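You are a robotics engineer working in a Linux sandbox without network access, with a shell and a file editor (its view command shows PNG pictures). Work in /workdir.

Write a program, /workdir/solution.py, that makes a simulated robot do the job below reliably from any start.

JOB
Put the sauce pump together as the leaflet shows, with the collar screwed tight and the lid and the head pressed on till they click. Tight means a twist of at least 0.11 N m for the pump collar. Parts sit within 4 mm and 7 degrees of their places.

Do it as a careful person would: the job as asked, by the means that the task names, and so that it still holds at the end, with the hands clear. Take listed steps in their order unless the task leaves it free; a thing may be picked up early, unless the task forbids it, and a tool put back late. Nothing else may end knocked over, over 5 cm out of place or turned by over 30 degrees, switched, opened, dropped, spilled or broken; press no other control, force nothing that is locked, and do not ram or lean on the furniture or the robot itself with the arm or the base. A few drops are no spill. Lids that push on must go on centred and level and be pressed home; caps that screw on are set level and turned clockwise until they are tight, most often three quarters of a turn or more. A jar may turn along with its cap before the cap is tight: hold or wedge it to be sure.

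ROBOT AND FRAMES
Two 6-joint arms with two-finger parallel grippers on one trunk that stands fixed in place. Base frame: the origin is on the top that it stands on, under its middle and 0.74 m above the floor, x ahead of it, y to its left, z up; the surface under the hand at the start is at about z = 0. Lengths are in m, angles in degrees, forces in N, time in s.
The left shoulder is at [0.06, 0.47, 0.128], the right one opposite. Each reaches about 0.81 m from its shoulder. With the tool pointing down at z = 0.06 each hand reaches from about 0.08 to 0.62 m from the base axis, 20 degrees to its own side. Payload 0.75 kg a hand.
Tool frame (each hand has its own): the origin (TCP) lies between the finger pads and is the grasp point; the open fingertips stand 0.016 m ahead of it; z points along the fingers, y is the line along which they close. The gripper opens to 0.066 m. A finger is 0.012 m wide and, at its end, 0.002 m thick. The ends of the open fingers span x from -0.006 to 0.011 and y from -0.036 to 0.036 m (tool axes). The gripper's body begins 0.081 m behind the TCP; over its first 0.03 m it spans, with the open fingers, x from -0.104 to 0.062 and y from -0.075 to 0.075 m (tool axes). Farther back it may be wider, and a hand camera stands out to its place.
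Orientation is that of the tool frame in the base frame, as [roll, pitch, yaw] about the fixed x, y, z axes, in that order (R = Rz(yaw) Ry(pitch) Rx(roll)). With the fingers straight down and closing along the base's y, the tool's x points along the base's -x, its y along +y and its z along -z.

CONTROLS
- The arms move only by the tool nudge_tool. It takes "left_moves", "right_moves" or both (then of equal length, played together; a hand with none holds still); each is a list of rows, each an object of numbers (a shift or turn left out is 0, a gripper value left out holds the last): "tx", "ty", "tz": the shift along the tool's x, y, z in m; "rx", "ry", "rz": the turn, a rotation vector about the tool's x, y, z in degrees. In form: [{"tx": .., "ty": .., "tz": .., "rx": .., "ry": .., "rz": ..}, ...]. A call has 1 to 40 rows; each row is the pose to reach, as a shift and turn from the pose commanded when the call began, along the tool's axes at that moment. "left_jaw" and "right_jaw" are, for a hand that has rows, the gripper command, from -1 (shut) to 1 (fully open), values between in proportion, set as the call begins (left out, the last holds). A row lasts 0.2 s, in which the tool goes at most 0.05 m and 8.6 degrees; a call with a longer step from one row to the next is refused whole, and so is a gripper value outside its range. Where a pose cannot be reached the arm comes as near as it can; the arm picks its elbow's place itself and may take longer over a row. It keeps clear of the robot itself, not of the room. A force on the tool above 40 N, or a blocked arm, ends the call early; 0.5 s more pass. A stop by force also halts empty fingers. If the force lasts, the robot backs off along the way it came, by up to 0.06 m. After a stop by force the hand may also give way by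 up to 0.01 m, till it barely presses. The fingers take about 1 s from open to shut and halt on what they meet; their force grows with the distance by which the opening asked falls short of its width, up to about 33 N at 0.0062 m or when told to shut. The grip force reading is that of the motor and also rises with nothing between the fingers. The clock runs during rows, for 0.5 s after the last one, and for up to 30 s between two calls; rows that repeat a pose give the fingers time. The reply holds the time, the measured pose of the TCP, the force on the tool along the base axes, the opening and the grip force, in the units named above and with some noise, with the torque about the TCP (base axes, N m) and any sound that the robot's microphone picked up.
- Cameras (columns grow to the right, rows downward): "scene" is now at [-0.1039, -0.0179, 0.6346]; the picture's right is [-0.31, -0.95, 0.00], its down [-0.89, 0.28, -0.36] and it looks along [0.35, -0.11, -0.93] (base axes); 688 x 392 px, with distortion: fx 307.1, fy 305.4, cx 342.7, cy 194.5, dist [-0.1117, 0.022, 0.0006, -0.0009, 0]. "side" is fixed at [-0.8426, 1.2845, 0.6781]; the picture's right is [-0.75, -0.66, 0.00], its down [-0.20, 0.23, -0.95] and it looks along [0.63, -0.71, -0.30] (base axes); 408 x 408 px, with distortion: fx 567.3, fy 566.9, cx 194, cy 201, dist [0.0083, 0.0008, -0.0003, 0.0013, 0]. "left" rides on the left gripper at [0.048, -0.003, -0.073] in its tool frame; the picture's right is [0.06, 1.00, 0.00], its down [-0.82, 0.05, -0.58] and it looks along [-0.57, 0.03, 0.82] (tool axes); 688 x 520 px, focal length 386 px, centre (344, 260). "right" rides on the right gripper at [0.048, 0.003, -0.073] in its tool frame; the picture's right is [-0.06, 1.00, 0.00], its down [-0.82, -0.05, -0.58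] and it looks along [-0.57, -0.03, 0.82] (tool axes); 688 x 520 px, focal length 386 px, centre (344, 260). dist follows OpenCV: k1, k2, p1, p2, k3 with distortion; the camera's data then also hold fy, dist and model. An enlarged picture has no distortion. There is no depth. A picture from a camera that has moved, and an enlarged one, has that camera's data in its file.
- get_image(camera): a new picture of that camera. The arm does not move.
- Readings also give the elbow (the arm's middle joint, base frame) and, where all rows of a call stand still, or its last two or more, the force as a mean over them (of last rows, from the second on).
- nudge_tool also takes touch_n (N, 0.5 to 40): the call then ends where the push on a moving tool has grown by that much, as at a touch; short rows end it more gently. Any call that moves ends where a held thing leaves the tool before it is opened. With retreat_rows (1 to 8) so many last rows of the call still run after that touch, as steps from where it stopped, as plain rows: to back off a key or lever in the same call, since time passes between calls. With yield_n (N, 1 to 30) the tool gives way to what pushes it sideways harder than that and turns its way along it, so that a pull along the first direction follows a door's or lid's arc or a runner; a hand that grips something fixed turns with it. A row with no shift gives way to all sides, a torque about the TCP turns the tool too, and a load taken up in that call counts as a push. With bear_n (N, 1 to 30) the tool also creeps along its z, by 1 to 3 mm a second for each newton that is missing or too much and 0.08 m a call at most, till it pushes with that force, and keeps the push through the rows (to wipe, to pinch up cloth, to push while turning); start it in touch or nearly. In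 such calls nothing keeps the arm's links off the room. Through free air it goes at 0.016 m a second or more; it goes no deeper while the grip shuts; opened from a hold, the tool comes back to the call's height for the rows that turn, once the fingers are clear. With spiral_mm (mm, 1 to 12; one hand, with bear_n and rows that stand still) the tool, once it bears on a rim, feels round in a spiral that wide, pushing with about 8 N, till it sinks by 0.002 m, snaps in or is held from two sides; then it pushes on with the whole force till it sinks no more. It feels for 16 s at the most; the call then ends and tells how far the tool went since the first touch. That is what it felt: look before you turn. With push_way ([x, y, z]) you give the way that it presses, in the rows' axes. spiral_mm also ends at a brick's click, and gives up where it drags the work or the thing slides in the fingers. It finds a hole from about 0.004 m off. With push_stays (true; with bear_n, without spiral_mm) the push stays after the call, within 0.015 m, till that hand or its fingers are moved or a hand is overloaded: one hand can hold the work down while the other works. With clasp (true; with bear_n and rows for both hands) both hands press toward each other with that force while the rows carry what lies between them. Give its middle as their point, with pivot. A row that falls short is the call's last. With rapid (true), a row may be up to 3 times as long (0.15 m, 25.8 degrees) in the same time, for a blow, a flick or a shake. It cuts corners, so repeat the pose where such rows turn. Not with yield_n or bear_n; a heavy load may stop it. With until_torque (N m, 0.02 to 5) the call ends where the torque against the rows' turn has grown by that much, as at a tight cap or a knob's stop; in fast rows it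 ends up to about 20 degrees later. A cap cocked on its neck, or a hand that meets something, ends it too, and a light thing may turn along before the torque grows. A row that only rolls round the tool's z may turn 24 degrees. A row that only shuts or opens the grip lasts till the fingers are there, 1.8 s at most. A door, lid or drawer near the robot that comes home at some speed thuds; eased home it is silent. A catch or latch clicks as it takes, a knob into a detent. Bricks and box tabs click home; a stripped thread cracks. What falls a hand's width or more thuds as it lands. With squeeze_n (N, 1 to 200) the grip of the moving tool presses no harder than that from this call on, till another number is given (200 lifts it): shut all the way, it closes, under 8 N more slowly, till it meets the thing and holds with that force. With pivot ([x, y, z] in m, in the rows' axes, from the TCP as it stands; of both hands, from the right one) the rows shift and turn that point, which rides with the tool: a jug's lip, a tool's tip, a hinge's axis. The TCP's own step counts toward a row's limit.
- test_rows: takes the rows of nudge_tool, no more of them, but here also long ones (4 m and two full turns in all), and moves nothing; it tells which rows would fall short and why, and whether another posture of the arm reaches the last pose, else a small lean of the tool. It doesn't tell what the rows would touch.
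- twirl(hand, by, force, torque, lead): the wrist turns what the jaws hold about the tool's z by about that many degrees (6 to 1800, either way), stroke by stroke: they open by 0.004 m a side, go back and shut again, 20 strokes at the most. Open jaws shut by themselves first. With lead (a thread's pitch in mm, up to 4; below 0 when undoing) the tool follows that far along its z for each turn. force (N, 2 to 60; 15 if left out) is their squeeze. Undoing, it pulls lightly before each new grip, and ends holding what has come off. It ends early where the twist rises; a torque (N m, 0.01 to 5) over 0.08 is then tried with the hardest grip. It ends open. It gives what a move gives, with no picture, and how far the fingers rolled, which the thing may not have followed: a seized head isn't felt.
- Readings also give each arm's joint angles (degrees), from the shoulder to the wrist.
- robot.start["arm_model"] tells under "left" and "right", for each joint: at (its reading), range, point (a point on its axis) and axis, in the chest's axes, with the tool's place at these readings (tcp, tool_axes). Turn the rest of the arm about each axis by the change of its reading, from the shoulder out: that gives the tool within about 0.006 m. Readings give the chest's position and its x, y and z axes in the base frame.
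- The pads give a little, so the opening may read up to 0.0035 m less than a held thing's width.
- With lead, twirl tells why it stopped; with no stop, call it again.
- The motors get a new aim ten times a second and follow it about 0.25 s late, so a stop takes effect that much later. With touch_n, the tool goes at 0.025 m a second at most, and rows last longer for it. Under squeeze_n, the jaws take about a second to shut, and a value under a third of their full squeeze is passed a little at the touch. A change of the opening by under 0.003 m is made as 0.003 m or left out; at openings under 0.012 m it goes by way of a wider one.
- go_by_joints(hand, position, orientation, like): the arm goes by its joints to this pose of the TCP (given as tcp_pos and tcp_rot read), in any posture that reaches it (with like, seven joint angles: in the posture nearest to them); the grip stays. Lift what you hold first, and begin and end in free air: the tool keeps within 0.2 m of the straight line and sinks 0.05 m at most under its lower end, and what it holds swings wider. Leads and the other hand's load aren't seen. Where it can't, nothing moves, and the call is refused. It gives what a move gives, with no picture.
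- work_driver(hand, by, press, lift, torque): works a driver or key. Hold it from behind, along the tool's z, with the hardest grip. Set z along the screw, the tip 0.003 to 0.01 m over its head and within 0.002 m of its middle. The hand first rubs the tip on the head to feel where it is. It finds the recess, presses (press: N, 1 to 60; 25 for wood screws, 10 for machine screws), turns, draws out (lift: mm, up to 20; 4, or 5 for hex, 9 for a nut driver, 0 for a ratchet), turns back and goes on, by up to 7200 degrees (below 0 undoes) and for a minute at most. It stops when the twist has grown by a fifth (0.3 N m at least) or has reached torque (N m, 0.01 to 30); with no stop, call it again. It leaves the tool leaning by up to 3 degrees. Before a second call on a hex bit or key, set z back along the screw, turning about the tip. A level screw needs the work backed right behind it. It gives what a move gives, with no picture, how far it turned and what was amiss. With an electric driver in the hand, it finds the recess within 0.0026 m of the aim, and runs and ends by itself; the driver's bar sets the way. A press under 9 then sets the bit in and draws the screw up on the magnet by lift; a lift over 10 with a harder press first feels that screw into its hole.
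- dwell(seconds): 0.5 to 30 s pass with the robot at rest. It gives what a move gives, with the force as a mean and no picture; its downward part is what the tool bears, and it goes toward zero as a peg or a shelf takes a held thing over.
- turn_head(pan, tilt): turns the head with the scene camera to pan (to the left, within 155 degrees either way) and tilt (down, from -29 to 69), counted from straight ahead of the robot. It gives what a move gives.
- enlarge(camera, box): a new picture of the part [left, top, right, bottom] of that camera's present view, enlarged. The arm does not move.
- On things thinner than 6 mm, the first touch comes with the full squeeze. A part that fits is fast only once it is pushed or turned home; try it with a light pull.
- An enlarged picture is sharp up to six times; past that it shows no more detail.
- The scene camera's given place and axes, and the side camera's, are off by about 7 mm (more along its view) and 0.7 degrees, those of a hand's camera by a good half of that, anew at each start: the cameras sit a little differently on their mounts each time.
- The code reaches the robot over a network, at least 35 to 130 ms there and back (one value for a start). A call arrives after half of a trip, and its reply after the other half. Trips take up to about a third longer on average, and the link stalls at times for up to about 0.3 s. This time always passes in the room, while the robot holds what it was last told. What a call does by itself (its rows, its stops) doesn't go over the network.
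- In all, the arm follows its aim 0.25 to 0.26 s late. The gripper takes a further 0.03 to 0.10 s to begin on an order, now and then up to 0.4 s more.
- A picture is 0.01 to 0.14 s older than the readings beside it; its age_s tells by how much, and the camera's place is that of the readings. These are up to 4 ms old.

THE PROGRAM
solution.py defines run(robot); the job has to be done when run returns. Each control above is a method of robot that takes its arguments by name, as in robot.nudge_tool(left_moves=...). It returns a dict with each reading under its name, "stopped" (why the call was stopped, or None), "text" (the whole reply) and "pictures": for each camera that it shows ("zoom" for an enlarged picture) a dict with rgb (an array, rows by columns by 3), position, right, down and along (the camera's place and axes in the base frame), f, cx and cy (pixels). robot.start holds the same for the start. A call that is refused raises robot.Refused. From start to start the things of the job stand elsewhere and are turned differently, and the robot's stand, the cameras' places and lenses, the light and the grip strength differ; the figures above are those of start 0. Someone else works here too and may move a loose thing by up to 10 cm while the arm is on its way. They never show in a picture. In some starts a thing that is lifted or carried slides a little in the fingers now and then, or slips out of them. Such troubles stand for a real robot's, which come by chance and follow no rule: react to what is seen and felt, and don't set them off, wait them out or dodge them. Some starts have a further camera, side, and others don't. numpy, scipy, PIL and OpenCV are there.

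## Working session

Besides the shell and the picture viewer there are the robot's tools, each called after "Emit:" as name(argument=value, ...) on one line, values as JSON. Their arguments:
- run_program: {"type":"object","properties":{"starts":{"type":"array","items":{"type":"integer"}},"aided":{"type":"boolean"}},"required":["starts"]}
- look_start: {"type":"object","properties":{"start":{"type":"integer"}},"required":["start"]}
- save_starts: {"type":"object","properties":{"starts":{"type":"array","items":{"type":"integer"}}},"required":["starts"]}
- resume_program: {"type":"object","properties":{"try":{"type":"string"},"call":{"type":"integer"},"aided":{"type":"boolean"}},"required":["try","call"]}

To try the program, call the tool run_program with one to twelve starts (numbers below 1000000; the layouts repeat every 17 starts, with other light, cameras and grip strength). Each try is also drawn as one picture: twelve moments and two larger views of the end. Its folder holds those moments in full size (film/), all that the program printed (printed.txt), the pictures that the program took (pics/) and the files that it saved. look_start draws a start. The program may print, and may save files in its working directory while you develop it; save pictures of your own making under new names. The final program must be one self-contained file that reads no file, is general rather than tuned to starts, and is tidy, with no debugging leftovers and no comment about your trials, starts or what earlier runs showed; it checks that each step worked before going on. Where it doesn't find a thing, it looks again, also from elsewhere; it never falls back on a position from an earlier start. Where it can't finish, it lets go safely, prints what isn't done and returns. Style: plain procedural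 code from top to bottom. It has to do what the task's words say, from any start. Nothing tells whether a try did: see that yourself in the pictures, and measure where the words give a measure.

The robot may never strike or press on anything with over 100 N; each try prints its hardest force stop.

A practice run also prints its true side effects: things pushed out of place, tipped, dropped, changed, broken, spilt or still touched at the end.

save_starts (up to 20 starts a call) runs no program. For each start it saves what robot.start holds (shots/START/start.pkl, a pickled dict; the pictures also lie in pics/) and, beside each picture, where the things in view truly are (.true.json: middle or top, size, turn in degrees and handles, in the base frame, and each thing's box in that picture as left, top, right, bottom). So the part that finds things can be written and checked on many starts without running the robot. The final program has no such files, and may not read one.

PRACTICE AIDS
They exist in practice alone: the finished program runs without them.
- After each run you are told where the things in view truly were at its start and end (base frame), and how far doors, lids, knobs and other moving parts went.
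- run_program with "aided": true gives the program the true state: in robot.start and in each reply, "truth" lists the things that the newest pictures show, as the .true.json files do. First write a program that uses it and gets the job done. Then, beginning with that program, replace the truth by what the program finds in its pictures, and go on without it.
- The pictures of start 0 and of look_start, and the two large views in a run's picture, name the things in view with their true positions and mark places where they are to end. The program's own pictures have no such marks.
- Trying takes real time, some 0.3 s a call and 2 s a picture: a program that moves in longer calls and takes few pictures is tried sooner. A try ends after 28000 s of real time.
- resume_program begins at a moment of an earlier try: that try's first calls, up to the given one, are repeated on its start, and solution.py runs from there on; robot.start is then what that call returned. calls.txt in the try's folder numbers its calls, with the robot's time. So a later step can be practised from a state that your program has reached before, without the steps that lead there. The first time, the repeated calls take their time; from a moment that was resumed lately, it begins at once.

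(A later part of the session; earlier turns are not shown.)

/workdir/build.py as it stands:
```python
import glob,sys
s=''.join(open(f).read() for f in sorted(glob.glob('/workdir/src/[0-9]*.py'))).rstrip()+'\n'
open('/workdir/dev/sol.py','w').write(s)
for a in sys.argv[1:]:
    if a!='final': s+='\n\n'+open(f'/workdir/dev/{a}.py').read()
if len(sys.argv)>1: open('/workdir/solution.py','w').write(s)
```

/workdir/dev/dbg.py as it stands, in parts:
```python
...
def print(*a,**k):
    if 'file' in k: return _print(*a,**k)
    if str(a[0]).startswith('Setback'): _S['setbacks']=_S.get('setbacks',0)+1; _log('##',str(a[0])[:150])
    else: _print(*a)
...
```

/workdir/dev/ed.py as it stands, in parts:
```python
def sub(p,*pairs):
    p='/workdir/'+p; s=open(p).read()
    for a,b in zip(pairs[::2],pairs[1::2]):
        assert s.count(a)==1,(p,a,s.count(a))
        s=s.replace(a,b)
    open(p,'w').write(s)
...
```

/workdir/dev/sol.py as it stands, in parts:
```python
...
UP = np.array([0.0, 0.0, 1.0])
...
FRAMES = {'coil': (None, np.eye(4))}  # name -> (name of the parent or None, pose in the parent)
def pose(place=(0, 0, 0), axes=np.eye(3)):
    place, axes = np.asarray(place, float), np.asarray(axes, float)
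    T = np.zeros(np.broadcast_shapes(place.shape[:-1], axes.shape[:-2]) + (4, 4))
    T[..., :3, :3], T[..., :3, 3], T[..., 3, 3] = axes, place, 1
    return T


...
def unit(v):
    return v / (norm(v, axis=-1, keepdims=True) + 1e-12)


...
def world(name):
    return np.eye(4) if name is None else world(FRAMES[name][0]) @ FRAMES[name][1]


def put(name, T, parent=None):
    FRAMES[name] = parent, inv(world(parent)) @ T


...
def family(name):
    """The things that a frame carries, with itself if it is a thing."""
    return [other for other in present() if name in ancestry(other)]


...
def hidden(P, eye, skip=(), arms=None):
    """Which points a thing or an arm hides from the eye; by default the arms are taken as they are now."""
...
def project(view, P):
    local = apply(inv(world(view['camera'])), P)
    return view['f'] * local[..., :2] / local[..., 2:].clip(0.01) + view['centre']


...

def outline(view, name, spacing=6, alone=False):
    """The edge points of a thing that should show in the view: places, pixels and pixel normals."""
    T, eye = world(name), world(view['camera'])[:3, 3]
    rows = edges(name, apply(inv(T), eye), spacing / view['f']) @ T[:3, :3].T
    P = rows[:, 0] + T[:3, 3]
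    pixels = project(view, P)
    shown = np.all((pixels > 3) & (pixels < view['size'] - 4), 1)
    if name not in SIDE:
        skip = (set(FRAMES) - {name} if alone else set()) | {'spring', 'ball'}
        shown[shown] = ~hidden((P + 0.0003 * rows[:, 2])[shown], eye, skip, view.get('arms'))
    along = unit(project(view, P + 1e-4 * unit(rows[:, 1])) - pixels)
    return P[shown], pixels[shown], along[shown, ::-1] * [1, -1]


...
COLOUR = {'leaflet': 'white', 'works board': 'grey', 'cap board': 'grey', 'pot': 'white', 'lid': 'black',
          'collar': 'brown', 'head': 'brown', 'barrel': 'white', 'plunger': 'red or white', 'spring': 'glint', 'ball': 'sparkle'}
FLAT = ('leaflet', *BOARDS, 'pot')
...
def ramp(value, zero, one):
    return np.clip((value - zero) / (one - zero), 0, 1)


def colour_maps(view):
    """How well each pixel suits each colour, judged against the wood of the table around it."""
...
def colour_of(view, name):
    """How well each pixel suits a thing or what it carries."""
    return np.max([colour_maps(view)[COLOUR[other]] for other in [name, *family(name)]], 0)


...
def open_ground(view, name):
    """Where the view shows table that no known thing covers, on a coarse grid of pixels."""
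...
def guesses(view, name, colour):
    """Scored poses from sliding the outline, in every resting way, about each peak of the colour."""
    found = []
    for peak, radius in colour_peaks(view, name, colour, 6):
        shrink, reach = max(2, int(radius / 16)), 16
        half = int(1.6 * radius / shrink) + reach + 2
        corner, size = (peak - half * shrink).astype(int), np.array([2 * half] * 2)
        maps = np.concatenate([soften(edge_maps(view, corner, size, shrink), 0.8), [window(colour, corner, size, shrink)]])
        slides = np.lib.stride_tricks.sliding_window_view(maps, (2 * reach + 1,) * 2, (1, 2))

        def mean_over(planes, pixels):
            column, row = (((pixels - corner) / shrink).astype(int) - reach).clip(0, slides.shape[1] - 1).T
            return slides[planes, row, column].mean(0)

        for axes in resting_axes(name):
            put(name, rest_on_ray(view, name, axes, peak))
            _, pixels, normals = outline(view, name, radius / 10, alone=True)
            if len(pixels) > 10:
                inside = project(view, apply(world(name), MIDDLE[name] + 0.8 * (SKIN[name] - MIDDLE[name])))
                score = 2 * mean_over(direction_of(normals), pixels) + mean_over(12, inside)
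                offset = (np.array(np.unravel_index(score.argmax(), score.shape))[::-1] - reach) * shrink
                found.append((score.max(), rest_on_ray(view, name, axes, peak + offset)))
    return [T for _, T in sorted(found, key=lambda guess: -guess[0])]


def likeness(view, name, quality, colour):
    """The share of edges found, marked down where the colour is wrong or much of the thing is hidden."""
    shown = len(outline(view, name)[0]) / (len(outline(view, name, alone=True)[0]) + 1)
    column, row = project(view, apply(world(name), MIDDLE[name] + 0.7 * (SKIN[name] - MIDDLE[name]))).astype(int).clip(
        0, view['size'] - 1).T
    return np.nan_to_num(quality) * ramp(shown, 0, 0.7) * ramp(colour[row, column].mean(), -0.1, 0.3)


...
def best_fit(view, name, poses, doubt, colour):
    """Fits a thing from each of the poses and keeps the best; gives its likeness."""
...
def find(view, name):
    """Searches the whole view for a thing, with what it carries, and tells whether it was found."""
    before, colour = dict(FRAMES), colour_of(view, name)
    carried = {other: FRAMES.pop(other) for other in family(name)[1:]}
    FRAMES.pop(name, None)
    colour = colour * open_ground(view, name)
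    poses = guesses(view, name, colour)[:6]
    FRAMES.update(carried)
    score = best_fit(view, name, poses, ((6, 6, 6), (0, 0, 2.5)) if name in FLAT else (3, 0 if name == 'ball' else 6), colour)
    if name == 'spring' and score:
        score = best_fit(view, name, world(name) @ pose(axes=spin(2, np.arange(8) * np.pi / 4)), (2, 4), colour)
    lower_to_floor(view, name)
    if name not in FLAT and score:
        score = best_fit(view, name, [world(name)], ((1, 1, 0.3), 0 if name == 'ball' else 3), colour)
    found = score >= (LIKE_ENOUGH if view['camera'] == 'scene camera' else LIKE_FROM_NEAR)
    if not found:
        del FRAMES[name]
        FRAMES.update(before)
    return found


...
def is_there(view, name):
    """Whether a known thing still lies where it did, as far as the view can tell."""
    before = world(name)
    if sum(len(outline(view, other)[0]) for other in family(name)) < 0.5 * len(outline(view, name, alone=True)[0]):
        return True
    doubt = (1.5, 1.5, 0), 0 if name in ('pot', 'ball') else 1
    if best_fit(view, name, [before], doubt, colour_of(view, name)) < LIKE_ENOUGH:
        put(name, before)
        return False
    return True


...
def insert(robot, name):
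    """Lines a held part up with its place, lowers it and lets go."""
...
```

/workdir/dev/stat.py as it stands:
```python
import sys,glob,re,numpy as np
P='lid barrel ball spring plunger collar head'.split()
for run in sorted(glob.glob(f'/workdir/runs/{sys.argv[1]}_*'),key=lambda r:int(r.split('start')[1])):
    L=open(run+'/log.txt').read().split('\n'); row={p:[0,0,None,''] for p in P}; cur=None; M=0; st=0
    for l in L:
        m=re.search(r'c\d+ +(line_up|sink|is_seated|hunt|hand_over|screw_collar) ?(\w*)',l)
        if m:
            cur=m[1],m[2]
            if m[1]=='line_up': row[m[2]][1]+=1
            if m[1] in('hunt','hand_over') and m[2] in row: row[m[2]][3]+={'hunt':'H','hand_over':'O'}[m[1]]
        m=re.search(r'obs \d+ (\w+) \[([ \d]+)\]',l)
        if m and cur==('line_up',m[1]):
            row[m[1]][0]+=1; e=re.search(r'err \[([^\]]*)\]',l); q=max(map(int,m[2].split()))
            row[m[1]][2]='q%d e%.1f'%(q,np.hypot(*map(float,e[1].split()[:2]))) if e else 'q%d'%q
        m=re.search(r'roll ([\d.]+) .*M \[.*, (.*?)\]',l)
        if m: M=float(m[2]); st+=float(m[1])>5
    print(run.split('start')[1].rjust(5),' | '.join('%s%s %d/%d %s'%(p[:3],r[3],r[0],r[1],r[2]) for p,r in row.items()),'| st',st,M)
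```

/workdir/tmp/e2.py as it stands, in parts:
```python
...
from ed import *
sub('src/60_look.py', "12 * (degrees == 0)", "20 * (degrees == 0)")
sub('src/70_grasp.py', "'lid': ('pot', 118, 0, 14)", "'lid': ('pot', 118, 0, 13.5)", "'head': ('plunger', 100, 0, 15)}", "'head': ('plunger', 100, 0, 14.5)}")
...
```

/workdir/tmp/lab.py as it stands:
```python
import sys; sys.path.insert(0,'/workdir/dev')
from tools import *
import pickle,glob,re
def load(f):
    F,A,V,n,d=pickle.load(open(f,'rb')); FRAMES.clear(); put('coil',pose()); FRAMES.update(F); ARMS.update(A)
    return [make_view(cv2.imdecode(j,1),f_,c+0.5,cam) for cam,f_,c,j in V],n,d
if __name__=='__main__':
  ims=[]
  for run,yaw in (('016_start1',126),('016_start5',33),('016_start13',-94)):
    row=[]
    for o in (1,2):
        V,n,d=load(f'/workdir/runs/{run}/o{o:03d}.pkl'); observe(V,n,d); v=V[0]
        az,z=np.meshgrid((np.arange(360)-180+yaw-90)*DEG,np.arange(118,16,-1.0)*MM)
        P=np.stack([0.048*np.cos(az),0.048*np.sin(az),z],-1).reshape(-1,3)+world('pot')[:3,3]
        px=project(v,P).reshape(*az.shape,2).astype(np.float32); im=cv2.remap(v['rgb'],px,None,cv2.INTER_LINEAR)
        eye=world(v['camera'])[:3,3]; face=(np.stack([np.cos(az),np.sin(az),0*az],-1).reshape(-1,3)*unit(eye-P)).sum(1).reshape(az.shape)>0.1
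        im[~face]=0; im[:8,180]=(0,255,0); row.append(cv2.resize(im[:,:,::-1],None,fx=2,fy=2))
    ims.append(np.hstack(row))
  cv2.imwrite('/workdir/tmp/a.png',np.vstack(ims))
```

```bash
cd /workdir && for s in 18 22 26 27; do echo == $s; grep "##\|SEAT head\|hunt\|TEXT" runs/022_start$s/log.txt | grep -v "injected\|FAULT down" | cut -c1-170; done; python3 dev/stat.py 022; python3 build.py dbg x6
```

```text
== 18
 134/ 154 c102        TEXT nudge_tool ['heard: snap'] None
 298/ 334 c219  ## Setback: no grasp of the ball is within reach
 342/ 364 c242  ## Setback: the ball is not where it was
 448/ 439 c311       TEXT nudge_tool ['heard: thud'] None
1051/1110 c665      TEXT nudge_tool ['stopped in row 10 (right hand): the torque grew by the amount asked; the commanded pose is now the measured one'] stopped in row 10 
1207/1271 c759        TEXT nudge_tool ['heard: snap'] None
1212/1274 c762   ## FAULT yaw
1214/1282 c766   SEAT head False [-0.6 -0.7  0.6] [-1.2  1.4 18.6]
1214/1282 c766  ## Setback: the head does not sit in its place
1238/1304 c783   SEAT head False [-0.6 -0.7  0.6] [-1.2  1.5 19.7]
1282/1337 c802   SEAT head True [-0.5 -0.3  0.5] [-0.3  0.8 -0. ]
== 22
  48/  64 c41        TEXT nudge_tool ['stopped in row 7 (left hand): the held thing left the tool; the commanded pose is now the measured one'] stopped in row 7 (left han
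  48/  64 c41  ## Setback: the left arm was stopped: stopped in row 7 (left hand): the held thing left the tool; the commanded pose is now the measured one
 142/ 172 c112        TEXT nudge_tool ['heard: snap'] None
 227/ 255 c174        TEXT nudge_tool ['stopped in row 7 (right hand): the held thing left the tool; the commanded pose is now the measured one'] stopped in row 7 (right 
 227/ 255 c174  ## Setback: the right arm was stopped: stopped in row 7 (right hand): the held thing left the tool; the commanded pose is now the measured one
 414/ 435 c309       TEXT nudge_tool ['heard: thud'] None
 976/1075 c660      TEXT nudge_tool ['stopped in row 4 (right hand): the torque grew by the amount asked; the commanded pose is now the measured one'] stopped in row 4 (r
1128/1251 c752        TEXT nudge_tool ['heard: snap'] None
1134/1257 c755   ## FAULT yaw
1137/1265 c759   SEAT head False [-0.6  0.1  0.2] [-0.8  1.9 16.2]
1137/1265 c759  ## Setback: the head does not sit in its place
1159/1286 c776   SEAT head False [-0.7  0.2  0.2] [-0.8  1.9 16.9]
1201/1320 c795   SEAT head True [-1.   0.7  0.2] [-0.6  0.7  0.6]
== 26
  68/  89 c60  ## Setback: the lid is not where it was
 127/ 160 c102        TEXT nudge_tool ['heard: snap'] None
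 379/ 412 c274       TEXT nudge_tool ['heard: thud'] None
 973/1063 c626      TEXT nudge_tool ['stopped in row 9 (right hand): the torque grew by the amount asked; the commanded pose is now the measured one'] stopped in row 9 (r
1121/1238 c720        TEXT nudge_tool ['heard: snap'] None
1126/1241 c723   ## FAULT yaw
1132/1250 c728   SEAT head False [ 0.1  0.2 -0.3] [-1.5  0.5 21.5]
1132/1250 c728  ## Setback: the head does not sit in its place
1157/1272 c745   SEAT head False [-0.   0.2 -0.1] [-1.5  0.5 21.4]
1202/1309 c764   SEAT head True [ 0.2  0.  -0.2] [-0.4 -0.4  0.5]
== 27
 120/ 147 c95        TEXT nudge_tool ['heard: snap'] None
 356/ 384 c262       TEXT nudge_tool ['heard: thud'] None
 935/1022 c611      TEXT nudge_tool ['stopped in row 3 (right hand): the torque grew by the amount asked; the commanded pose is now the measured one'] stopped in row 3 (r
1099/1202 c707        TEXT nudge_tool ['heard: snap'] None
1103/1206 c710   ## FAULT yaw
1107/1215 c714   SEAT head False [ 0.9 -0.5  0.4] [-1.1  0.6 22.3]
1107/1215 c714  ## Setback: the head does not sit in its place
1130/1238 c731   SEAT head False [ 0.8 -0.5  0.6] [-1.1  0.4 22.3]
1173/1271 c749   SEAT head True [ 0.8 -0.2  0.8] [-0.3 -0.3  0.2]
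   18 lid 3/1 q80 e0.1 | bar 3/1 q89 e0.9 | bal 3/1 q82 e0.5 | spr 3/1 q58 e1.3 | plu 3/1 q76 e0.9 | col 3/1 q77 e0.4 | hea 3/1 q71 | st 9 0.39
   22 lid 3/1 q72 e1.1 | bar 3/1 q88 e1.0 | bal 3/1 q74 e0.7 | spr 3/1 q57 e0.3 | plu 3/1 q74 e0.5 | col 3/1 q74 e0.6 | hea 3/1 q75 | st 9 0.42
   26 lid 3/1 q74 e0.2 | bar 3/1 q84 e0.4 | bal 3/1 q68 e0.4 | spr 3/1 q63 e1.4 | plu 3/1 q79 e0.9 | col 3/1 q72 e1.0 | hea 3/1 q73 | st 9 0.4
   27 lid 3/1 q77 e0.6 | bar 3/1 q89 e0.1 | bal 3/1 q81 e0.8 | spr 3/1 q71 e1.0 | plu 3/1 q78 e0.2 | col 3/1 q76 e0.2 | hea 2/1 q77 | st 9 0.4
```

Emit:
run_program(starts=[30,35,39,43], aided=true)

```text
start 30: the program ran to its end; ended at 989 s after 626 calls; force stops 0; side effects: none; picture: runs/023_start30/film.png
truly, at the start (base frame, m): sauce pot middle [0.145, -0.013, 0.059], turned -94.0 degrees; pump barrel middle [0.219, -0.164, 0.073], turned 90.0 degrees; valve ball middle [0.268, -0.311, 0.015], turned -23.0 degrees; pump spring middle [0.143, -0.141, 0.038], turned 170.0 degrees; pump plunger middle [0.138, -0.284, 0.058], turned -88.0 degrees; pot lid middle [0.272, 0.213, 0.028], turned 84.0 degrees; pump collar middle [0.096, 0.228, 0.026], turned 116.0 degrees; pump head middle [0.133, 0.115, 0.024], turned -18.0 degrees; sauce pump works board middle [0.187, -0.242, 0.017], turned -88.0 degrees; label feeder middle [0.176, 0.64, 0.038], turned -90.0 degrees; sauce pump leaflet middle [0.453, -0.007, 0.133], turned -90.0 degrees
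truly, at the end (base frame, m): sauce pot middle [0.145, -0.014, 0.059], turned -94.0 degrees; pump barrel middle [0.146, -0.014, 0.094], turned 103.0 degrees; pump spring middle [0.146, -0.014, 0.089], turned -151.0 degrees; pump plunger middle [0.146, -0.014, 0.176], turned 152.0 degrees; pot lid middle [0.145, -0.014, 0.124], turned 53.0 degrees; pump collar middle [0.145, -0.014, 0.148], turned -43.0 degrees; pump head middle [0.122, -0.012, 0.228], turned -93.0 degrees; sauce pump works board middle [0.187, -0.242, 0.017], turned -88.0 degrees; sauce pump cap board middle [0.205, 0.17, 0.009], turned -90.0 degrees; label feeder middle [0.176, 0.64, 0.038], turned -90.0 degrees; sauce pump leaflet middle [0.453, -0.007, 0.133], turned -90.0 degrees
The sauce pump is put together.
real 1148 s, setbacks 6

start 35: the program ran to its end; ended at 1407 s after 818 calls; force stops 1, the hardest at 42 N; side effects: none; picture: runs/023_start35/film.png
truly, at the start (base frame, m): sauce pot middle [0.205, -0.033, 0.059], turned 126.0 degrees; pump barrel middle [0.33, -0.182, 0.073], turned 55.0 degrees; valve ball middle [0.238, -0.274, 0.015], turned 43.0 degrees; pump spring middle [0.273, -0.284, 0.046], turned -174.0 degrees; pump plunger middle [0.196, -0.282, 0.058], turned -81.0 degrees; pot lid middle [0.316, 0.193, 0.028], turned 73.0 degrees; pump collar middle [0.133, 0.21, 0.026], turned 162.0 degrees; pump head middle [0.147, 0.126, 0.024], turned -111.0 degrees; sauce pump leaflet middle [0.504, 0.02, 0.133], turned -91.0 degrees; sauce pump cap board middle [0.255, 0.17, 0.009], turned -90.0 degrees; sauce pump works board middle [0.239, -0.235, 0.017], turned -81.0 degrees
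truly, at the end (base frame, m): sauce pot middle [0.204, -0.034, 0.059], turned 126.0 degrees; pump barrel middle [0.204, -0.034, 0.094], turned 123.0 degrees; pump spring middle [0.204, -0.035, 0.089], turned -120.0 degrees; pump plunger middle [0.204, -0.034, 0.176], turned -152.0 degrees; pot lid middle [0.204, -0.034, 0.124], turned -58.0 degrees; pump collar middle [0.204, -0.034, 0.148], turned 55.0 degrees; pump head middle [0.224, -0.019, 0.227], turned 126.0 degrees; sauce pump works board middle [0.239, -0.235, 0.017], turned -81.0 degrees; sauce pump cap board middle [0.255, 0.17, 0.009], turned -90.0 degrees; label feeder middle [0.226, 0.64, 0.038], turned -90.0 degrees
The sauce pump is put together.
real 1490 s, setbacks 11

start 39: the program ran to its end; ended at 1532 s after 842 calls; force stops 0; side effects: none; picture: runs/023_start39/film.png
truly, at the start (base frame, m): sauce pot middle [0.236, -0.03, 0.059], turned 33.0 degrees; pump barrel middle [0.374, -0.257, 0.073], turned -113.0 degrees; pump spring middle [0.2, -0.177, 0.046], turned 49.0 degrees; pump plunger middle [0.24, -0.27, 0.058], turned -90.0 degrees; pot lid middle [0.378, 0.196, 0.028], turned -175.0 degrees; pump collar middle [0.206, 0.21, 0.026], turned -117.0 degrees; pump head middle [0.235, 0.128, 0.024], turned -90.0 degrees; sauce pump cap board middle [0.305, 0.17, 0.009], turned -90.0 degrees; sauce pump works board middle [0.29, -0.23, 0.017], turned -90.0 degrees; sauce pump leaflet middle [0.547, -0.163, 0.133], turned -83.0 degrees
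truly, at the end (base frame, m): sauce pot middle [0.236, -0.03, 0.059], turned 33.0 degrees; pump barrel middle [0.236, -0.031, 0.094], turned -75.0 degrees; pump spring middle [0.236, -0.031, 0.089], turned -167.0 degrees; pump plunger middle [0.236, -0.031, 0.176], turned 168.0 degrees; pot lid middle [0.236, -0.03, 0.124], turned -42.0 degrees; pump collar middle [0.236, -0.03, 0.148], turned -110.0 degrees; pump head middle [0.249, -0.053, 0.227], turned 33.0 degrees; sauce pump works board middle [0.29, -0.229, 0.017], turned -90.0 degrees; sauce pump cap board middle [0.305, 0.17, 0.009], turned -90.0 degrees; label feeder middle [0.276, 0.64, 0.038], turned -90.0 degrees; sauce pump leaflet middle [0.547, -0.163, 0.133], turned -83.0 degrees
The sauce pump is put together.
real 1552 s, setbacks 11

start 43: the program ran to its end; ended at 1099 s after 676 calls; force stops 0; side effects: none; picture: runs/023_start43/film.png
truly, at the start (base frame, m): sauce pot middle [0.184, -0.05, 0.059], turned 75.0 degrees; pump barrel middle [0.371, -0.384, 0.016], turned 20.0 degrees; valve ball middle [0.09, -0.221, 0.007], turned 25.0 degrees; pump spring middle [0.152, -0.174, 0.046], turned -57.0 degrees; pump plunger middle [0.19, -0.27, 0.058], turned -90.0 degrees; pot lid middle [0.315, 0.17, 0.028], turned -90.0 degrees; pump collar middle [0.137, 0.207, 0.026], turned -62.0 degrees; pump head middle [0.126, 0.116, 0.024], turned -79.0 degrees; label feeder middle [0.226, 0.64, 0.038], turned -90.0 degrees; sauce pump works board middle [0.24, -0.23, 0.017], turned -90.0 degrees; sauce pump cap board middle [0.255, 0.17, 0.009], turned -90.0 degrees; sauce pump leaflet middle [0.497, -0.049, 0.133], turned -90.0 degrees
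truly, at the end (base frame, m): sauce pot middle [0.183, -0.05, 0.059], turned 75.0 degrees; pump barrel middle [0.184, -0.05, 0.094], turned 141.0 degrees; pump spring middle [0.183, -0.05, 0.088], turned -49.0 degrees; pump plunger middle [0.184, -0.05, 0.176], turned 143.0 degrees; pot lid middle [0.183, -0.05, 0.124], turned 105.0 degrees; pump collar middle [0.183, -0.05, 0.147], turned -42.0 degrees; pump head middle [0.208, -0.056, 0.227], turned 76.0 degrees; sauce pump works board middle [0.24, -0.23, 0.017], turned -90.0 degrees; sauce pump cap board middle [0.255, 0.17, 0.009], turned -90.0 degrees; label feeder middle [0.226, 0.64, 0.038], turned -90.0 degrees; sauce pump leaflet middle [0.497, -0.049, 0.133], turned -90.0 degrees
The sauce pump is put together.
real 1235 s, setbacks 8
```

```bash
cd /workdir && for s in 30 35 39 43; do echo == $s; grep "##\|SEAT head\|hunt\|TEXT" runs/023_start$s/log.txt | grep -v "heard: snap\|torque grew" | cut -c1-150; done; python3 dev/stat.py 023
```

```text
== 30
  47/  48 c43   ## FAULT pot insert lid [-14.7 -30.9   0. ]
  60/  63 c48  ## Setback: the pot is not where it was
 271/ 292 c204       TEXT nudge_tool ['heard: thud'] None
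 273/ 293 c205   ## FAULT pot seated ball [ 33.1 -16.5   0. ]
 281/ 300 c208  ## Setback: the pot is not where it was
 354/ 391 c247   ## FAULT pot insert spring [29.3 11.6  0. ]
 370/ 414 c253  ## Setback: the pot is not where it was
 515/ 593 c348   ## FAULT pot seated plunger [ 33.4 -66.4   0. ]
 523/ 605 c353  ## Setback: the pot is not where it was
 632/ 745 c436  ## FAULT pot screw [  0.5 -76.1   0. ]
 641/ 753 c440  ## Setback: the collar is not where it was
 892/1029 c575   ## FAULT pot insert head [46.2 27.7  0. ]
 902/1042 c580  ## Setback: the pot is not where it was
 978/1144 c624   SEAT head True [ 0.8 -0.2  0.4] [-0.1  1.4  0.2]
== 35
  49/  49 c43   ## FAULT pot insert lid [31.1  2.7  0. ]
  59/  61 c48  ## Setback: the pot is not where it was
 240/ 246 c174  ## Setback: the ball is not where it was
 253/ 259 c187   hunt ball
 272/ 275 c191  ## Setback: the ball is not where it was
 347/ 367 c234       TEXT nudge_tool ['heard: thud'] None
 349/ 369 c235   ## FAULT pot seated ball [87.8 41.   0. ]
 358/ 377 c238  ## Setback: the pot is not where it was
 370/ 391 c250    hunt pot
 424/ 448 c280   ## FAULT pot insert spring [-39.4  11.6   0. ]
 432/ 461 c285  ## Setback: the pot is not where it was
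 447/ 479 c297    hunt pot
 608/ 680 c391   ## FAULT pot seated plunger [-28.9  19.6   0. ]
 616/ 693 c396  ## Setback: the pot is not where it was
 629/ 708 c408    hunt pot
 686/ 754 c427  ## Setback: the pot is nowhere to be seen
 689/ 761 c437    hunt pot
 756/ 807 c459  ## Setback: the pot is nowhere to be seen
 763/ 816 c470    hunt pot
 793/ 841 c482  ## Setback: the plunger does not sit in its place
 982/1056 c618  ## FAULT pot screw [-20.1  59.6   0. ]
 992/1065 c622  ## Setback: the collar is not where it was
1003/1079 c633   hunt pot
1246/1313 c750   ## FAULT pot insert head [64.2 -2.6  0. ]
1294/1363 c769       TEXT nudge_tool ['stopped in row 19 (right hand): the force on the tool passed its limit at 42 N (the readings are from after the
1294/1363 c769  ## Setback: the right arm was stopped: stopped in row 19 (right hand): the force on the tool passed its limit at 42 N (the readings ar
1304/1379 c780    hunt pot
1394/1485 c816   SEAT head True [1.1 0.6 0.4] [-1.   0.5 -1.3]
== 39
  46/  47 c41   ## FAULT pot insert lid [-10.7 -32.4   0. ]
 106/ 101 c70  ## Setback: the pot is not where it was
 318/ 339 c221       TEXT nudge_tool ['heard: thud'] None
 320/ 340 c222   ## FAULT pot seated ball [-84.2  -8.7   0. ]
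 327/ 346 c225  ## Setback: the pot is not where it was
 377/ 407 c260   ## FAULT pot insert spring [32.6 37.5  0. ]
 392/ 427 c266  ## Setback: the pot is not where it was
 522/ 591 c356   ## FAULT pot seated plunger [-31.2  29.5   0. ]
 529/ 602 c361  ## Setback: the pot is not where it was
 542/ 616 c373    hunt pot
 622/ 667 c397  ## Setback: the pot is nowhere to be seen
 629/ 678 c408    hunt pot
 704/ 736 c431  ## Setback: the pot is nowhere to be seen
 711/ 746 c442    hunt pot
 791/ 800 c464  ## Setback: the pot is nowhere to be seen
 800/ 810 c475    hunt pot
 919/ 933 c552  ## FAULT pot screw [26.8 22.7  0. ]
 928/ 942 c557  ## Setback: the collar is not where it was
 937/ 955 c568   hunt pot
1224/1261 c700   ## FAULT pot insert head [-25.7  19.4   0. ]
1235/1274 c705  ## Setback: the pot is not where it was
1248/1287 c717    hunt pot
1317/1345 c737  ## Setback: the pot is nowhere to be seen
1322/1355 c748    hunt pot
1395/1417 c768  ## Setback: the pot is nowhere to be seen
1414/1436 c785    hunt pot
1519/1544 c840   SEAT head True [ 0.8 -2.   0.4] [ 3.2 -0.1  0.9]
== 43
  48/  49 c43   ## FAULT pot insert lid [-57.3   5.6   0. ]
  60/  63 c48  ## Setback: the pot is not where it was
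 248/ 249 c170  ## Setback: the ball is not where it was
 299/ 308 c209       TEXT nudge_tool ['heard: thud'] None
 301/ 311 c210   ## FAULT pot seated ball [79.6  3.7  0. ]
 308/ 317 c213  ## Setback: the pot is not where it was
 360/ 380 c249   ## FAULT pot insert spring [ 1.5 41.8  0. ]
 368/ 395 c254  ## Setback: the pot is not where it was
 529/ 598 c361   ## FAULT pot seated plunger [-19.   65.3   0. ]
 537/ 610 c366  ## Setback: the pot is not where it was
 646/ 748 c447  ## FAULT pot screw [-32.6 -22.2   0. ]
 654/ 755 c451  ## Setback: the collar is not where it was
 918/1057 c585   ## FAULT pot insert head [ 25.  -25.9   0. ]
 933/1076 c591  ## Setback: the pot is not where it was
1019/1174 c637   SEAT head False [-0.4 -0.4  0.5] [-0.5  3.5 -5. ]
1019/1174 c637  ## Setback: the head does not sit in its place
1043/1195 c654   SEAT head False [-0.4 -0.5  0.4] [-0.5  3.5 -5.1]
1087/1230 c674   SEAT head True [-0.4 -0.2  0.5] [ 0.2  1.2 -0.1]
   30 lid 4/2 q81 e0.6 | bar 3/1 q95 e1.1 | bal 3/1 q77 e1.5 | spr 3/2 q57 e1.3 | plu 3/1 q79 e1.3 | col 3/1 q71 e1.3 | hea 4/2 q80 | st 9 0.46
   35 lid 4/2 q79 e0.9 | bar 3/1 q91 e0.5 | balH 3/1 q75 e0.7 | spr 3/2 q59 e0.4 | plu 6/2 q79 e0.6 | col 3/1 q75 e0.5 | heaO 3/1 q80 | st 8 0.42
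   39 lidO 4/2 q75 e0.7 | bar 3/1 q85 e0.9 | bal 3/1 q78 e0.3 | spr 3/2 q57 e0.5 | plu 3/1 q81 e0.3 | col 3/1 q74 e1.3 | hea 4/2 q81 | st 9 0.39
   43 lid 3/2 q78 e0.8 | bar 3/1 q83 e1.5 | bal 3/1 q83 e1.1 | spr 4/2 q62 e1.7 | plu 4/1 q77 e1.4 | col 3/1 q74 e1.5 | hea 3/2 q73 | st 9 0.39
```

```bash
cd /workdir && grep "find pot\|saved\|FAULT" runs/023_start35/log.txt | cut -c1-150 | paste - - | cut -c1-200 | head -40; grep "find pot\|saved\|FAULT" runs/023_start39/log.txt | cut -c1-120 | head -24; grep "find pot" runs/023_start{30,43}/log.txt | cut -c20-150
```

```text
   7/  14 c15   find pot True 0.60 [202.  -31.9  59. ] lean 0 true [0.205, -0.033, 0.059] 0	  49/  49 c43   ## FAULT pot insert lid [31.1  2.7  0. ]
  75/  74 c60    find pot True 0.61 [205.  -35.4  59. ] lean 0 true [0.205, -0.033, 0.059] 0	 253/ 259 c187      saved 25
 260/ 264 c189      saved 27	 349/ 369 c235   ## FAULT pot seated ball [87.8 41.   0. ]
 370/ 391 c250    find pot False 0.11 true [0.205, -0.033, 0.059] 0	 370/ 391 c250      saved 35
 378/ 398 c252     find pot False 0.00 true [0.205, -0.033, 0.059] 0	 378/ 398 c252       saved 36
 381/ 401 c254     find pot True 0.47 [190.3 -51.8  61.3] lean 0 true [0.205, -0.033, 0.059] 0	 381/ 401 c254       saved 37
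 424/ 448 c280   ## FAULT pot insert spring [-39.4  11.6   0. ]	 447/ 479 c297    find pot False 0.11 true [0.205, -0.033, 0.059] 0
 447/ 479 c297      saved 44	 456/ 487 c300     find pot False 0.12 true [0.205, -0.033, 0.059] 0
 456/ 487 c300       saved 45	 469/ 498 c303     find pot False 0.00 true [0.205, -0.033, 0.059] 0
 469/ 498 c303       saved 46	 478/ 506 c306     find pot False 0.03 true [0.205, -0.033, 0.059] 0
 478/ 506 c306       saved 47	 487/ 514 c309     find pot True 0.37 [203.8 -42.2  59.2] lean 0 true [0.205, -0.033, 0.059] 0
 487/ 514 c309       saved 48	 608/ 680 c391   ## FAULT pot seated plunger [-28.9  19.6   0. ]
 629/ 708 c408    find pot False 0.10 true [0.205, -0.033, 0.059] 0	 629/ 708 c408      saved 64
 639/ 715 c411     find pot False 0.03 true [0.205, -0.033, 0.059] 0	 639/ 715 c411       saved 65
 641/ 718 c413     find pot False 0.00 true [0.205, -0.033, 0.059] 0	 641/ 718 c413       saved 66
 654/ 730 c416     find pot False 0.04 true [0.205, -0.033, 0.059] 0	 654/ 730 c416       saved 67
 658/ 734 c418     find pot False 0.02 true [0.205, -0.033, 0.059] 0	 658/ 734 c418       saved 68
 671/ 743 c421     find pot False 0.04 true [0.205, -0.033, 0.059] 0	 671/ 743 c421       saved 69
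 674/ 746 c423     find pot False 0.09 true [0.205, -0.033, 0.059] 0	 674/ 746 c423       saved 70
 683/ 751 c426     find pot False 0.00 true [0.205, -0.033, 0.059] 0	 683/ 751 c426       saved 71
 689/ 761 c437    find pot False 0.09 true [0.205, -0.033, 0.059] 0	 689/ 761 c437      saved 72
 697/ 766 c439     find pot False 0.03 true [0.205, -0.033, 0.059] 0	 697/ 766 c439       saved 73
 699/ 768 c441     find pot False 0.00 true [0.205, -0.033, 0.059] 0	 699/ 768 c441       saved 74
 711/ 778 c444     find pot False 0.03 true [0.205, -0.033, 0.059] 0	 711/ 778 c444       saved 75
 720/ 785 c447     find pot False 0.05 true [0.205, -0.033, 0.059] 0	 720/ 785 c447       saved 76
 730/ 790 c450     find pot False 0.05 true [0.205, -0.033, 0.059] 0	 730/ 790 c450       saved 77
 740/ 796 c453     find pot False 0.14 true [0.205, -0.033, 0.059] 0	 740/ 796 c453       saved 78
 747/ 802 c456     find pot False 0.00 true [0.205, -0.033, 0.059] 0	 747/ 802 c456       saved 79
 756/ 807 c459     find pot False 0.04 true [0.205, -0.033, 0.059] 0	 756/ 807 c459       saved 80
 763/ 816 c470    find pot False 0.10 true [0.205, -0.033, 0.059] 0	 763/ 816 c470      saved 81
 771/ 821 c472     find pot False 0.02 true [0.205, -0.033, 0.059] 0	 771/ 821 c472       saved 82
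 774/ 823 c474     find pot False 0.00 true [0.205, -0.033, 0.059] 0	 774/ 823 c474       saved 83
 786/ 830 c477     find pot True 0.46 [190.5 -52.9  61.3] lean 0 true [0.205, -0.033, 0.059] 0	 786/ 830 c477       saved 84
 982/1056 c618  ## FAULT pot screw [-20.1  59.6   0. ]	1003/1079 c633   find pot False 0.09 true [0.205, -0.033, 0.059] 0
1003/1079 c633     saved 106	1011/1083 c635    find pot True 0.46 [200.6 -42.7  59.3] lean 0 true [0.205, -0.033, 0.059] 0
1011/1083 c635      saved 107	1246/1313 c750   ## FAULT pot insert head [64.2 -2.6  0. ]
1304/1379 c780    find pot False 0.12 true [0.204, -0.034, 0.059] 0	1304/1379 c780      saved 128
1314/1388 c782     find pot False 0.08 true [0.204, -0.034, 0.059] 0	1314/1388 c782       saved 129
1324/1396 c785     find pot True 0.41 [191.8 -54.   61.2] lean 0 true [0.204, -0.034, 0.059] 0	1324/1396 c785       saved 130
   7/  15 c15   find pot True 0.55 [229.5 -33.6  59. ] lean 0 true [0.236, -0.03, 0.059] 0
  46/  47 c41   ## FAULT pot insert lid [-10.7 -32.4   0. ]
 123/ 114 c82    find pot True 0.56 [237.  -36.2  59. ] lean 0 true [0.236, -0.03, 0.059] 0
 320/ 340 c222   ## FAULT pot seated ball [-84.2  -8.7   0. ]
 336/ 357 c236    find pot True 0.45 [236.4 -36.8  59. ] lean 0 true [0.236, -0.03, 0.059] 0
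 377/ 407 c260   ## FAULT pot insert spring [32.6 37.5  0. ]
 407/ 441 c278    find pot True 0.45 [236.3 -37.1  59. ] lean 0 true [0.236, -0.03, 0.059] 0
 522/ 591 c356   ## FAULT pot seated plunger [-31.2  29.5   0. ]
 542/ 616 c373    find pot False 0.10 true [0.236, -0.03, 0.059] 0
 542/ 616 c373      saved 54
 550/ 621 c376     find pot False 0.09 true [0.236, -0.03, 0.059] 0
 550/ 621 c376       saved 55
 561/ 627 c379     find pot False 0.30 true [0.236, -0.03, 0.059] 0
 561/ 627 c379       saved 56
 573/ 635 c382     find pot False 0.12 true [0.236, -0.03, 0.059] 0
 573/ 635 c382       saved 57
 584/ 644 c385     find pot False 0.07 true [0.236, -0.03, 0.059] 0
 584/ 644 c385       saved 58
 587/ 646 c387     find pot False 0.09 true [0.236, -0.03, 0.059] 0
 587/ 646 c387       saved 59
 600/ 654 c391     find pot False 0.13 true [0.236, -0.03, 0.059] 0
 600/ 654 c391       saved 60
 610/ 660 c394     find pot False 0.05 true [0.236, -0.03, 0.059] 0
 610/ 660 c394       saved 61
g.txt:   6/  12 c15   find pot True 0.61 [140.3 -20.   59. ] lean 0 true [0.145, -0.013, 0.059] 0
g.txt:  79/  81 c61    find pot True 0.73 [140.1 -14.1  59. ] lean 0 true [0.145, -0.013, 0.059] 0
g.txt: 385/ 432 c265    find pot True 0.34 [141.7 -15.1  59. ] lean 0 true [0.145, -0.013, 0.059] 0
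g.txt: 537/ 619 c365    find pot True 0.39 [141.9 -15.2  59. ] lean 0 true [0.145, -0.013, 0.059] 0
g.txt: 650/ 763 c451   find pot True 0.41 [141.9 -15.   59. ] lean 0 true [0.145, -0.013, 0.059] 0
g.txt: 916/1058 c592    find pot True 0.42 [142.3 -15.3  59. ] lean 0 true [0.145, -0.014, 0.059] 0
g.txt:   6/  13 c15   find pot True 0.62 [195.7 -43.9  59. ] lean 0 true [0.184, -0.05, 0.059] 0
g.txt:  77/  79 c60    find pot True 0.72 [186.9 -48.9  59. ] lean 0 true [0.184, -0.05, 0.059] 0
g.txt: 317/ 328 c224    find pot True 0.43 [188.3 -48.4  59. ] lean 0 true [0.184, -0.05, 0.059] 0
g.txt: 386/ 417 c266    find pot True 0.42 [188.6 -49.   59. ] lean 0 true [0.184, -0.05, 0.059] 0
g.txt: 550/ 623 c378    find pot True 0.36 [188.4 -48.9  59. ] lean 0 true [0.184, -0.05, 0.059] 0
g.txt: 663/ 771 c462   find pot True 0.43 [188.  -49.1  59. ] lean 0 true [0.184, -0.05, 0.059] 0
g.txt: 952/1094 c603    find pot True 0.44 [188.5 -49.5  59. ] lean 0 true [0.184, -0.05, 0.059] 0
```

```bash
cd /workdir && cat > tmp/e3.py <<'EOF'
import sys; sys.path.insert(0,'dev')
from ed import *
sub('src/30_vision.py',
'''def outline(view, name, spacing=6, alone=False):
    """The edge points of a thing that should show in the view: places, pixels and pixel normals."""
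''','''def outline(view, name, spacing=6, skip=()):
    """The edge points of a thing that should show in the view: places, pixels and pixel normals."""
''',
"""        skip = (set(FRAMES) - {name} if alone else set()) | {'spring', 'ball'}
        shown[shown] = ~hidden((P + 0.0003 * rows[:, 2])[shown], eye, skip, view.get('arms'))
    along = unit(project(view, P + 1e-4 * unit(rows[:, 1])) - pixels)
    return P[shown], pixels[shown], along[shown, ::-1] * [1, -1]
""",'''        shown[shown] = ~hidden((P + 0.0003 * rows[:, 2])[shown], eye, ('spring', 'ball', *skip), view.get('arms'))
    along = unit(project(view, P + 1e-4 * unit(rows[:, 1])) - pixels)
    return P[shown], pixels[shown], along[shown, ::-1] * [1, -1]


def free_outline(view, name, spacing=6):
    """The outline of a thing with what it carries, as if nothing else stood in the way."""
    outlines = [outline(view, other, spacing, set(FRAMES) - set(family(name))) for other in family(name)]
    return [np.vstack(column) for column in zip(*outlines)]


def share_in_sight(view, name):
    return sum(len(outline(view, other)[0]) for other in family(name)) / (len(free_outline(view, name)[0]) + 1)
''')
sub('src/40_find.py',
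'''    """How well each pixel suits a thing or what it carries."""
    return np.max([colour_maps(view)[COLOUR[other]] for other in [name, *family(name)]], 0)''',
'''    """How well each pixel suits a thing, or the lid that it carries."""
    return np.max([colour_maps(view)[COLOUR[other]] for other in [name, *family(name)[:2]]], 0)''',
"outline(view, name, radius / 10, alone=True)","free_outline(view, name, radius / 10)",
"""    shown = len(outline(view, name)[0]) / (len(outline(view, name, alone=True)[0]) + 1)
""","",
"ramp(shown, 0, 0.7)","ramp(share_in_sight(view, name), 0, 0.7)",
"""    carried = {other: FRAMES.pop(other) for other in family(name)[1:]}
    FRAMES.pop(name, None)
    colour = colour * open_ground(view, name)
    poses = guesses(view, name, colour)[:6]
    FRAMES.update(carried)
    score = best_fit(view, name, poses, ((6, 6, 6), (0, 0, 2.5)) if name in FLAT else (3, 0 if name == 'ball' else 6), colour)
""","""    put(name, pose(-UP))
    colour = colour * open_ground(view, name)
    doubt = ((6, 6, 6), (0, 0, 2.5)) if name in FLAT else (3, 0 if name == 'ball' else 6)
    score = best_fit(view, name, guesses(view, name, colour)[:6], doubt, colour)
""")
sub('src/60_look.py',
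"    if sum(len(outline(view, other)[0]) for other in family(name)) < 0.5 * len(outline(view, name, alone=True)[0]):","    if share_in_sight(view, name) < 0.5:")
EOF
python3 tmp/e3.py && grep -n "alone" src/*.py; python3 build.py && cat > tmp/t2.py <<'EOF'
from lab import *
import sol,time
_b=sol.best_fit; SC=[0]
def bf(*a):
    SC[0]=_b(*a); return SC[0]
sol.best_fit=bf
for run in sys.argv[1:]:
  for f in sorted(glob.glob(f'/workdir/runs/{run}/o*.pkl')):
    F,A,V,n,d=pickle.load(open(f,'rb'))
    if n!='pot' or d is not None: continue
    V,n,d=load(f); t=time.time(); r=find(V[0],n); print(f[-8:-4],V[0]['camera'][:5],len(family('pot')),r,'%.2f'%SC[0],(world('pot')[:3,3]*1000).round() if r else '',end=' | ')
  print()
EOF
cd tmp; python3 t2.py 023_start35 > a.txt & python3 t2.py 023_start39 > b.txt; wait; cat a.txt b.txt
```

```text
src/50_motion.py:166:    """Turns the last joint alone, clockwise as the hand sees it, by so many degrees a row."""
o035 scene 4 True 0.73 [205. -36.   0.] | o036 left  4 False 0.00  | o037 left  4 True 0.56 [190. -52.   2.] | o044 scene 4 True 0.62 [205. -36.   0.] | o045 right 4 False 0.11  | o046 right 4 False 0.02  | o047 left  4 False 0.12  | o048 left  4 True 0.48 [204. -42.   0.] | o064 scene 6 True 0.64 [205. -37.   0.] | o065 right 6 False 0.06  | o066 right 6 False 0.07  | o067 left  6 False 0.09  | o068 left  6 False 0.14  | o069 right 6 False 0.08  | o070 right 6 False 0.07  | o071 left  6 False 0.00  | o072 scene 6 True 0.64 [205. -37.   0.] | o073 right 6 False 0.08  | o074 right 6 False 0.06  | o075 left  6 False 0.09  | o076 left  6 False 0.12  | o077 right 6 False 0.07  | o078 right 6 False 0.13  | o079 left  6 False 0.00  | o080 right 6 False 0.07  | o081 scene 6 True 0.64 [205. -37.   0.] | o082 right 6 False 0.08  | o083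 right 6 False 0.06  | o084 left  6 True 0.49 [190. -53.   2.] | o106 scene 7 True 0.71 [205. -37.   0.] | o107 left  7 True 0.64 [200. -43.   0.] | o128 scene 7 True 0.73 [204. -39.   0.] | o129 right 7 False 0.05  | o130 left  7 True 0.58 [191. -54.   2.] | 
o054 scene 6 True 0.60 [236. -37.  -0.] | o055 left  6 False 0.15  | o056 left  6 False 0.28  | o057 left  6 False 0.23  | o058 right 6 False 0.10  | o059 right 6 False 0.13  | o060 left  6 False 0.14  | o061 right 6 False 0.07  | o062 left  6 False 0.06  | o063 scene 6 True 0.60 [236. -37.  -0.] | o064 left  6 False 0.16  | o065 left  6 False 0.28  | o066 left  6 False 0.19  | o067 right 6 False 0.11  | o068 right 6 False 0.23  | o069 left  6 True 0.39 [232. -42.   0.] | o070 left  6 False 0.09  | o071 left  6 False 0.14  | o072 right 6 False 0.07  | o073 scene 6 True 0.60 [236. -37.  -0.] | o074 left  6 False 0.16  | o075 left  6 False 0.29  | o076 left  6 False 0.12  | o077 right 6 False 0.10  | o078 right 6 False 0.18  | o079 left  6 False 0.08  | o080 right 6 False 0.12  | o081 left  6 True 0.41 [232. -42.   0.] | o082 scene 6 True 0.60 [236. -37.  -0.] | o083 left  6 False 0.15  | o084 left  6 False 0.30  | o097 scene 7 True 0.67 [235. -38.  -0.] | o098 right 7 False 0.10  | o099 left  7 False 0.28  | o100 left  7 False 0.21  | o101 right 7 True 0.36 [235. -37.  -0.] | o120 scene 7 True 0.69 [234. -37.  -0.] | o121 right 7 False 0.31  | o122 left  7 False 0.08  | o123 left  7 False 0.07  | o124 left  7 False 0.10  | o125 right 7 True 0.39 [236. -37.  -0.] | o126 right 7 False 0.12  | o127 left  7 False 0.16  | o128 scene 7 True 0.69 [234. -37.  -0.] | o129 right 7 False 0.30  | o130 left  7 False 0.09  | o131 left  7 False 0.06  | o132 left  7 False 0.07  | o133 right 7 True 0.39 [236. -36.  -0.] | o134 right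 7 False 0.12  | o135 left  7 False 0.10  | o137 scene 7 True 0.69 [234. -37.  -0.] | o138 right 7 False 0.29  | o139 left  7 False 0.28  | 
```

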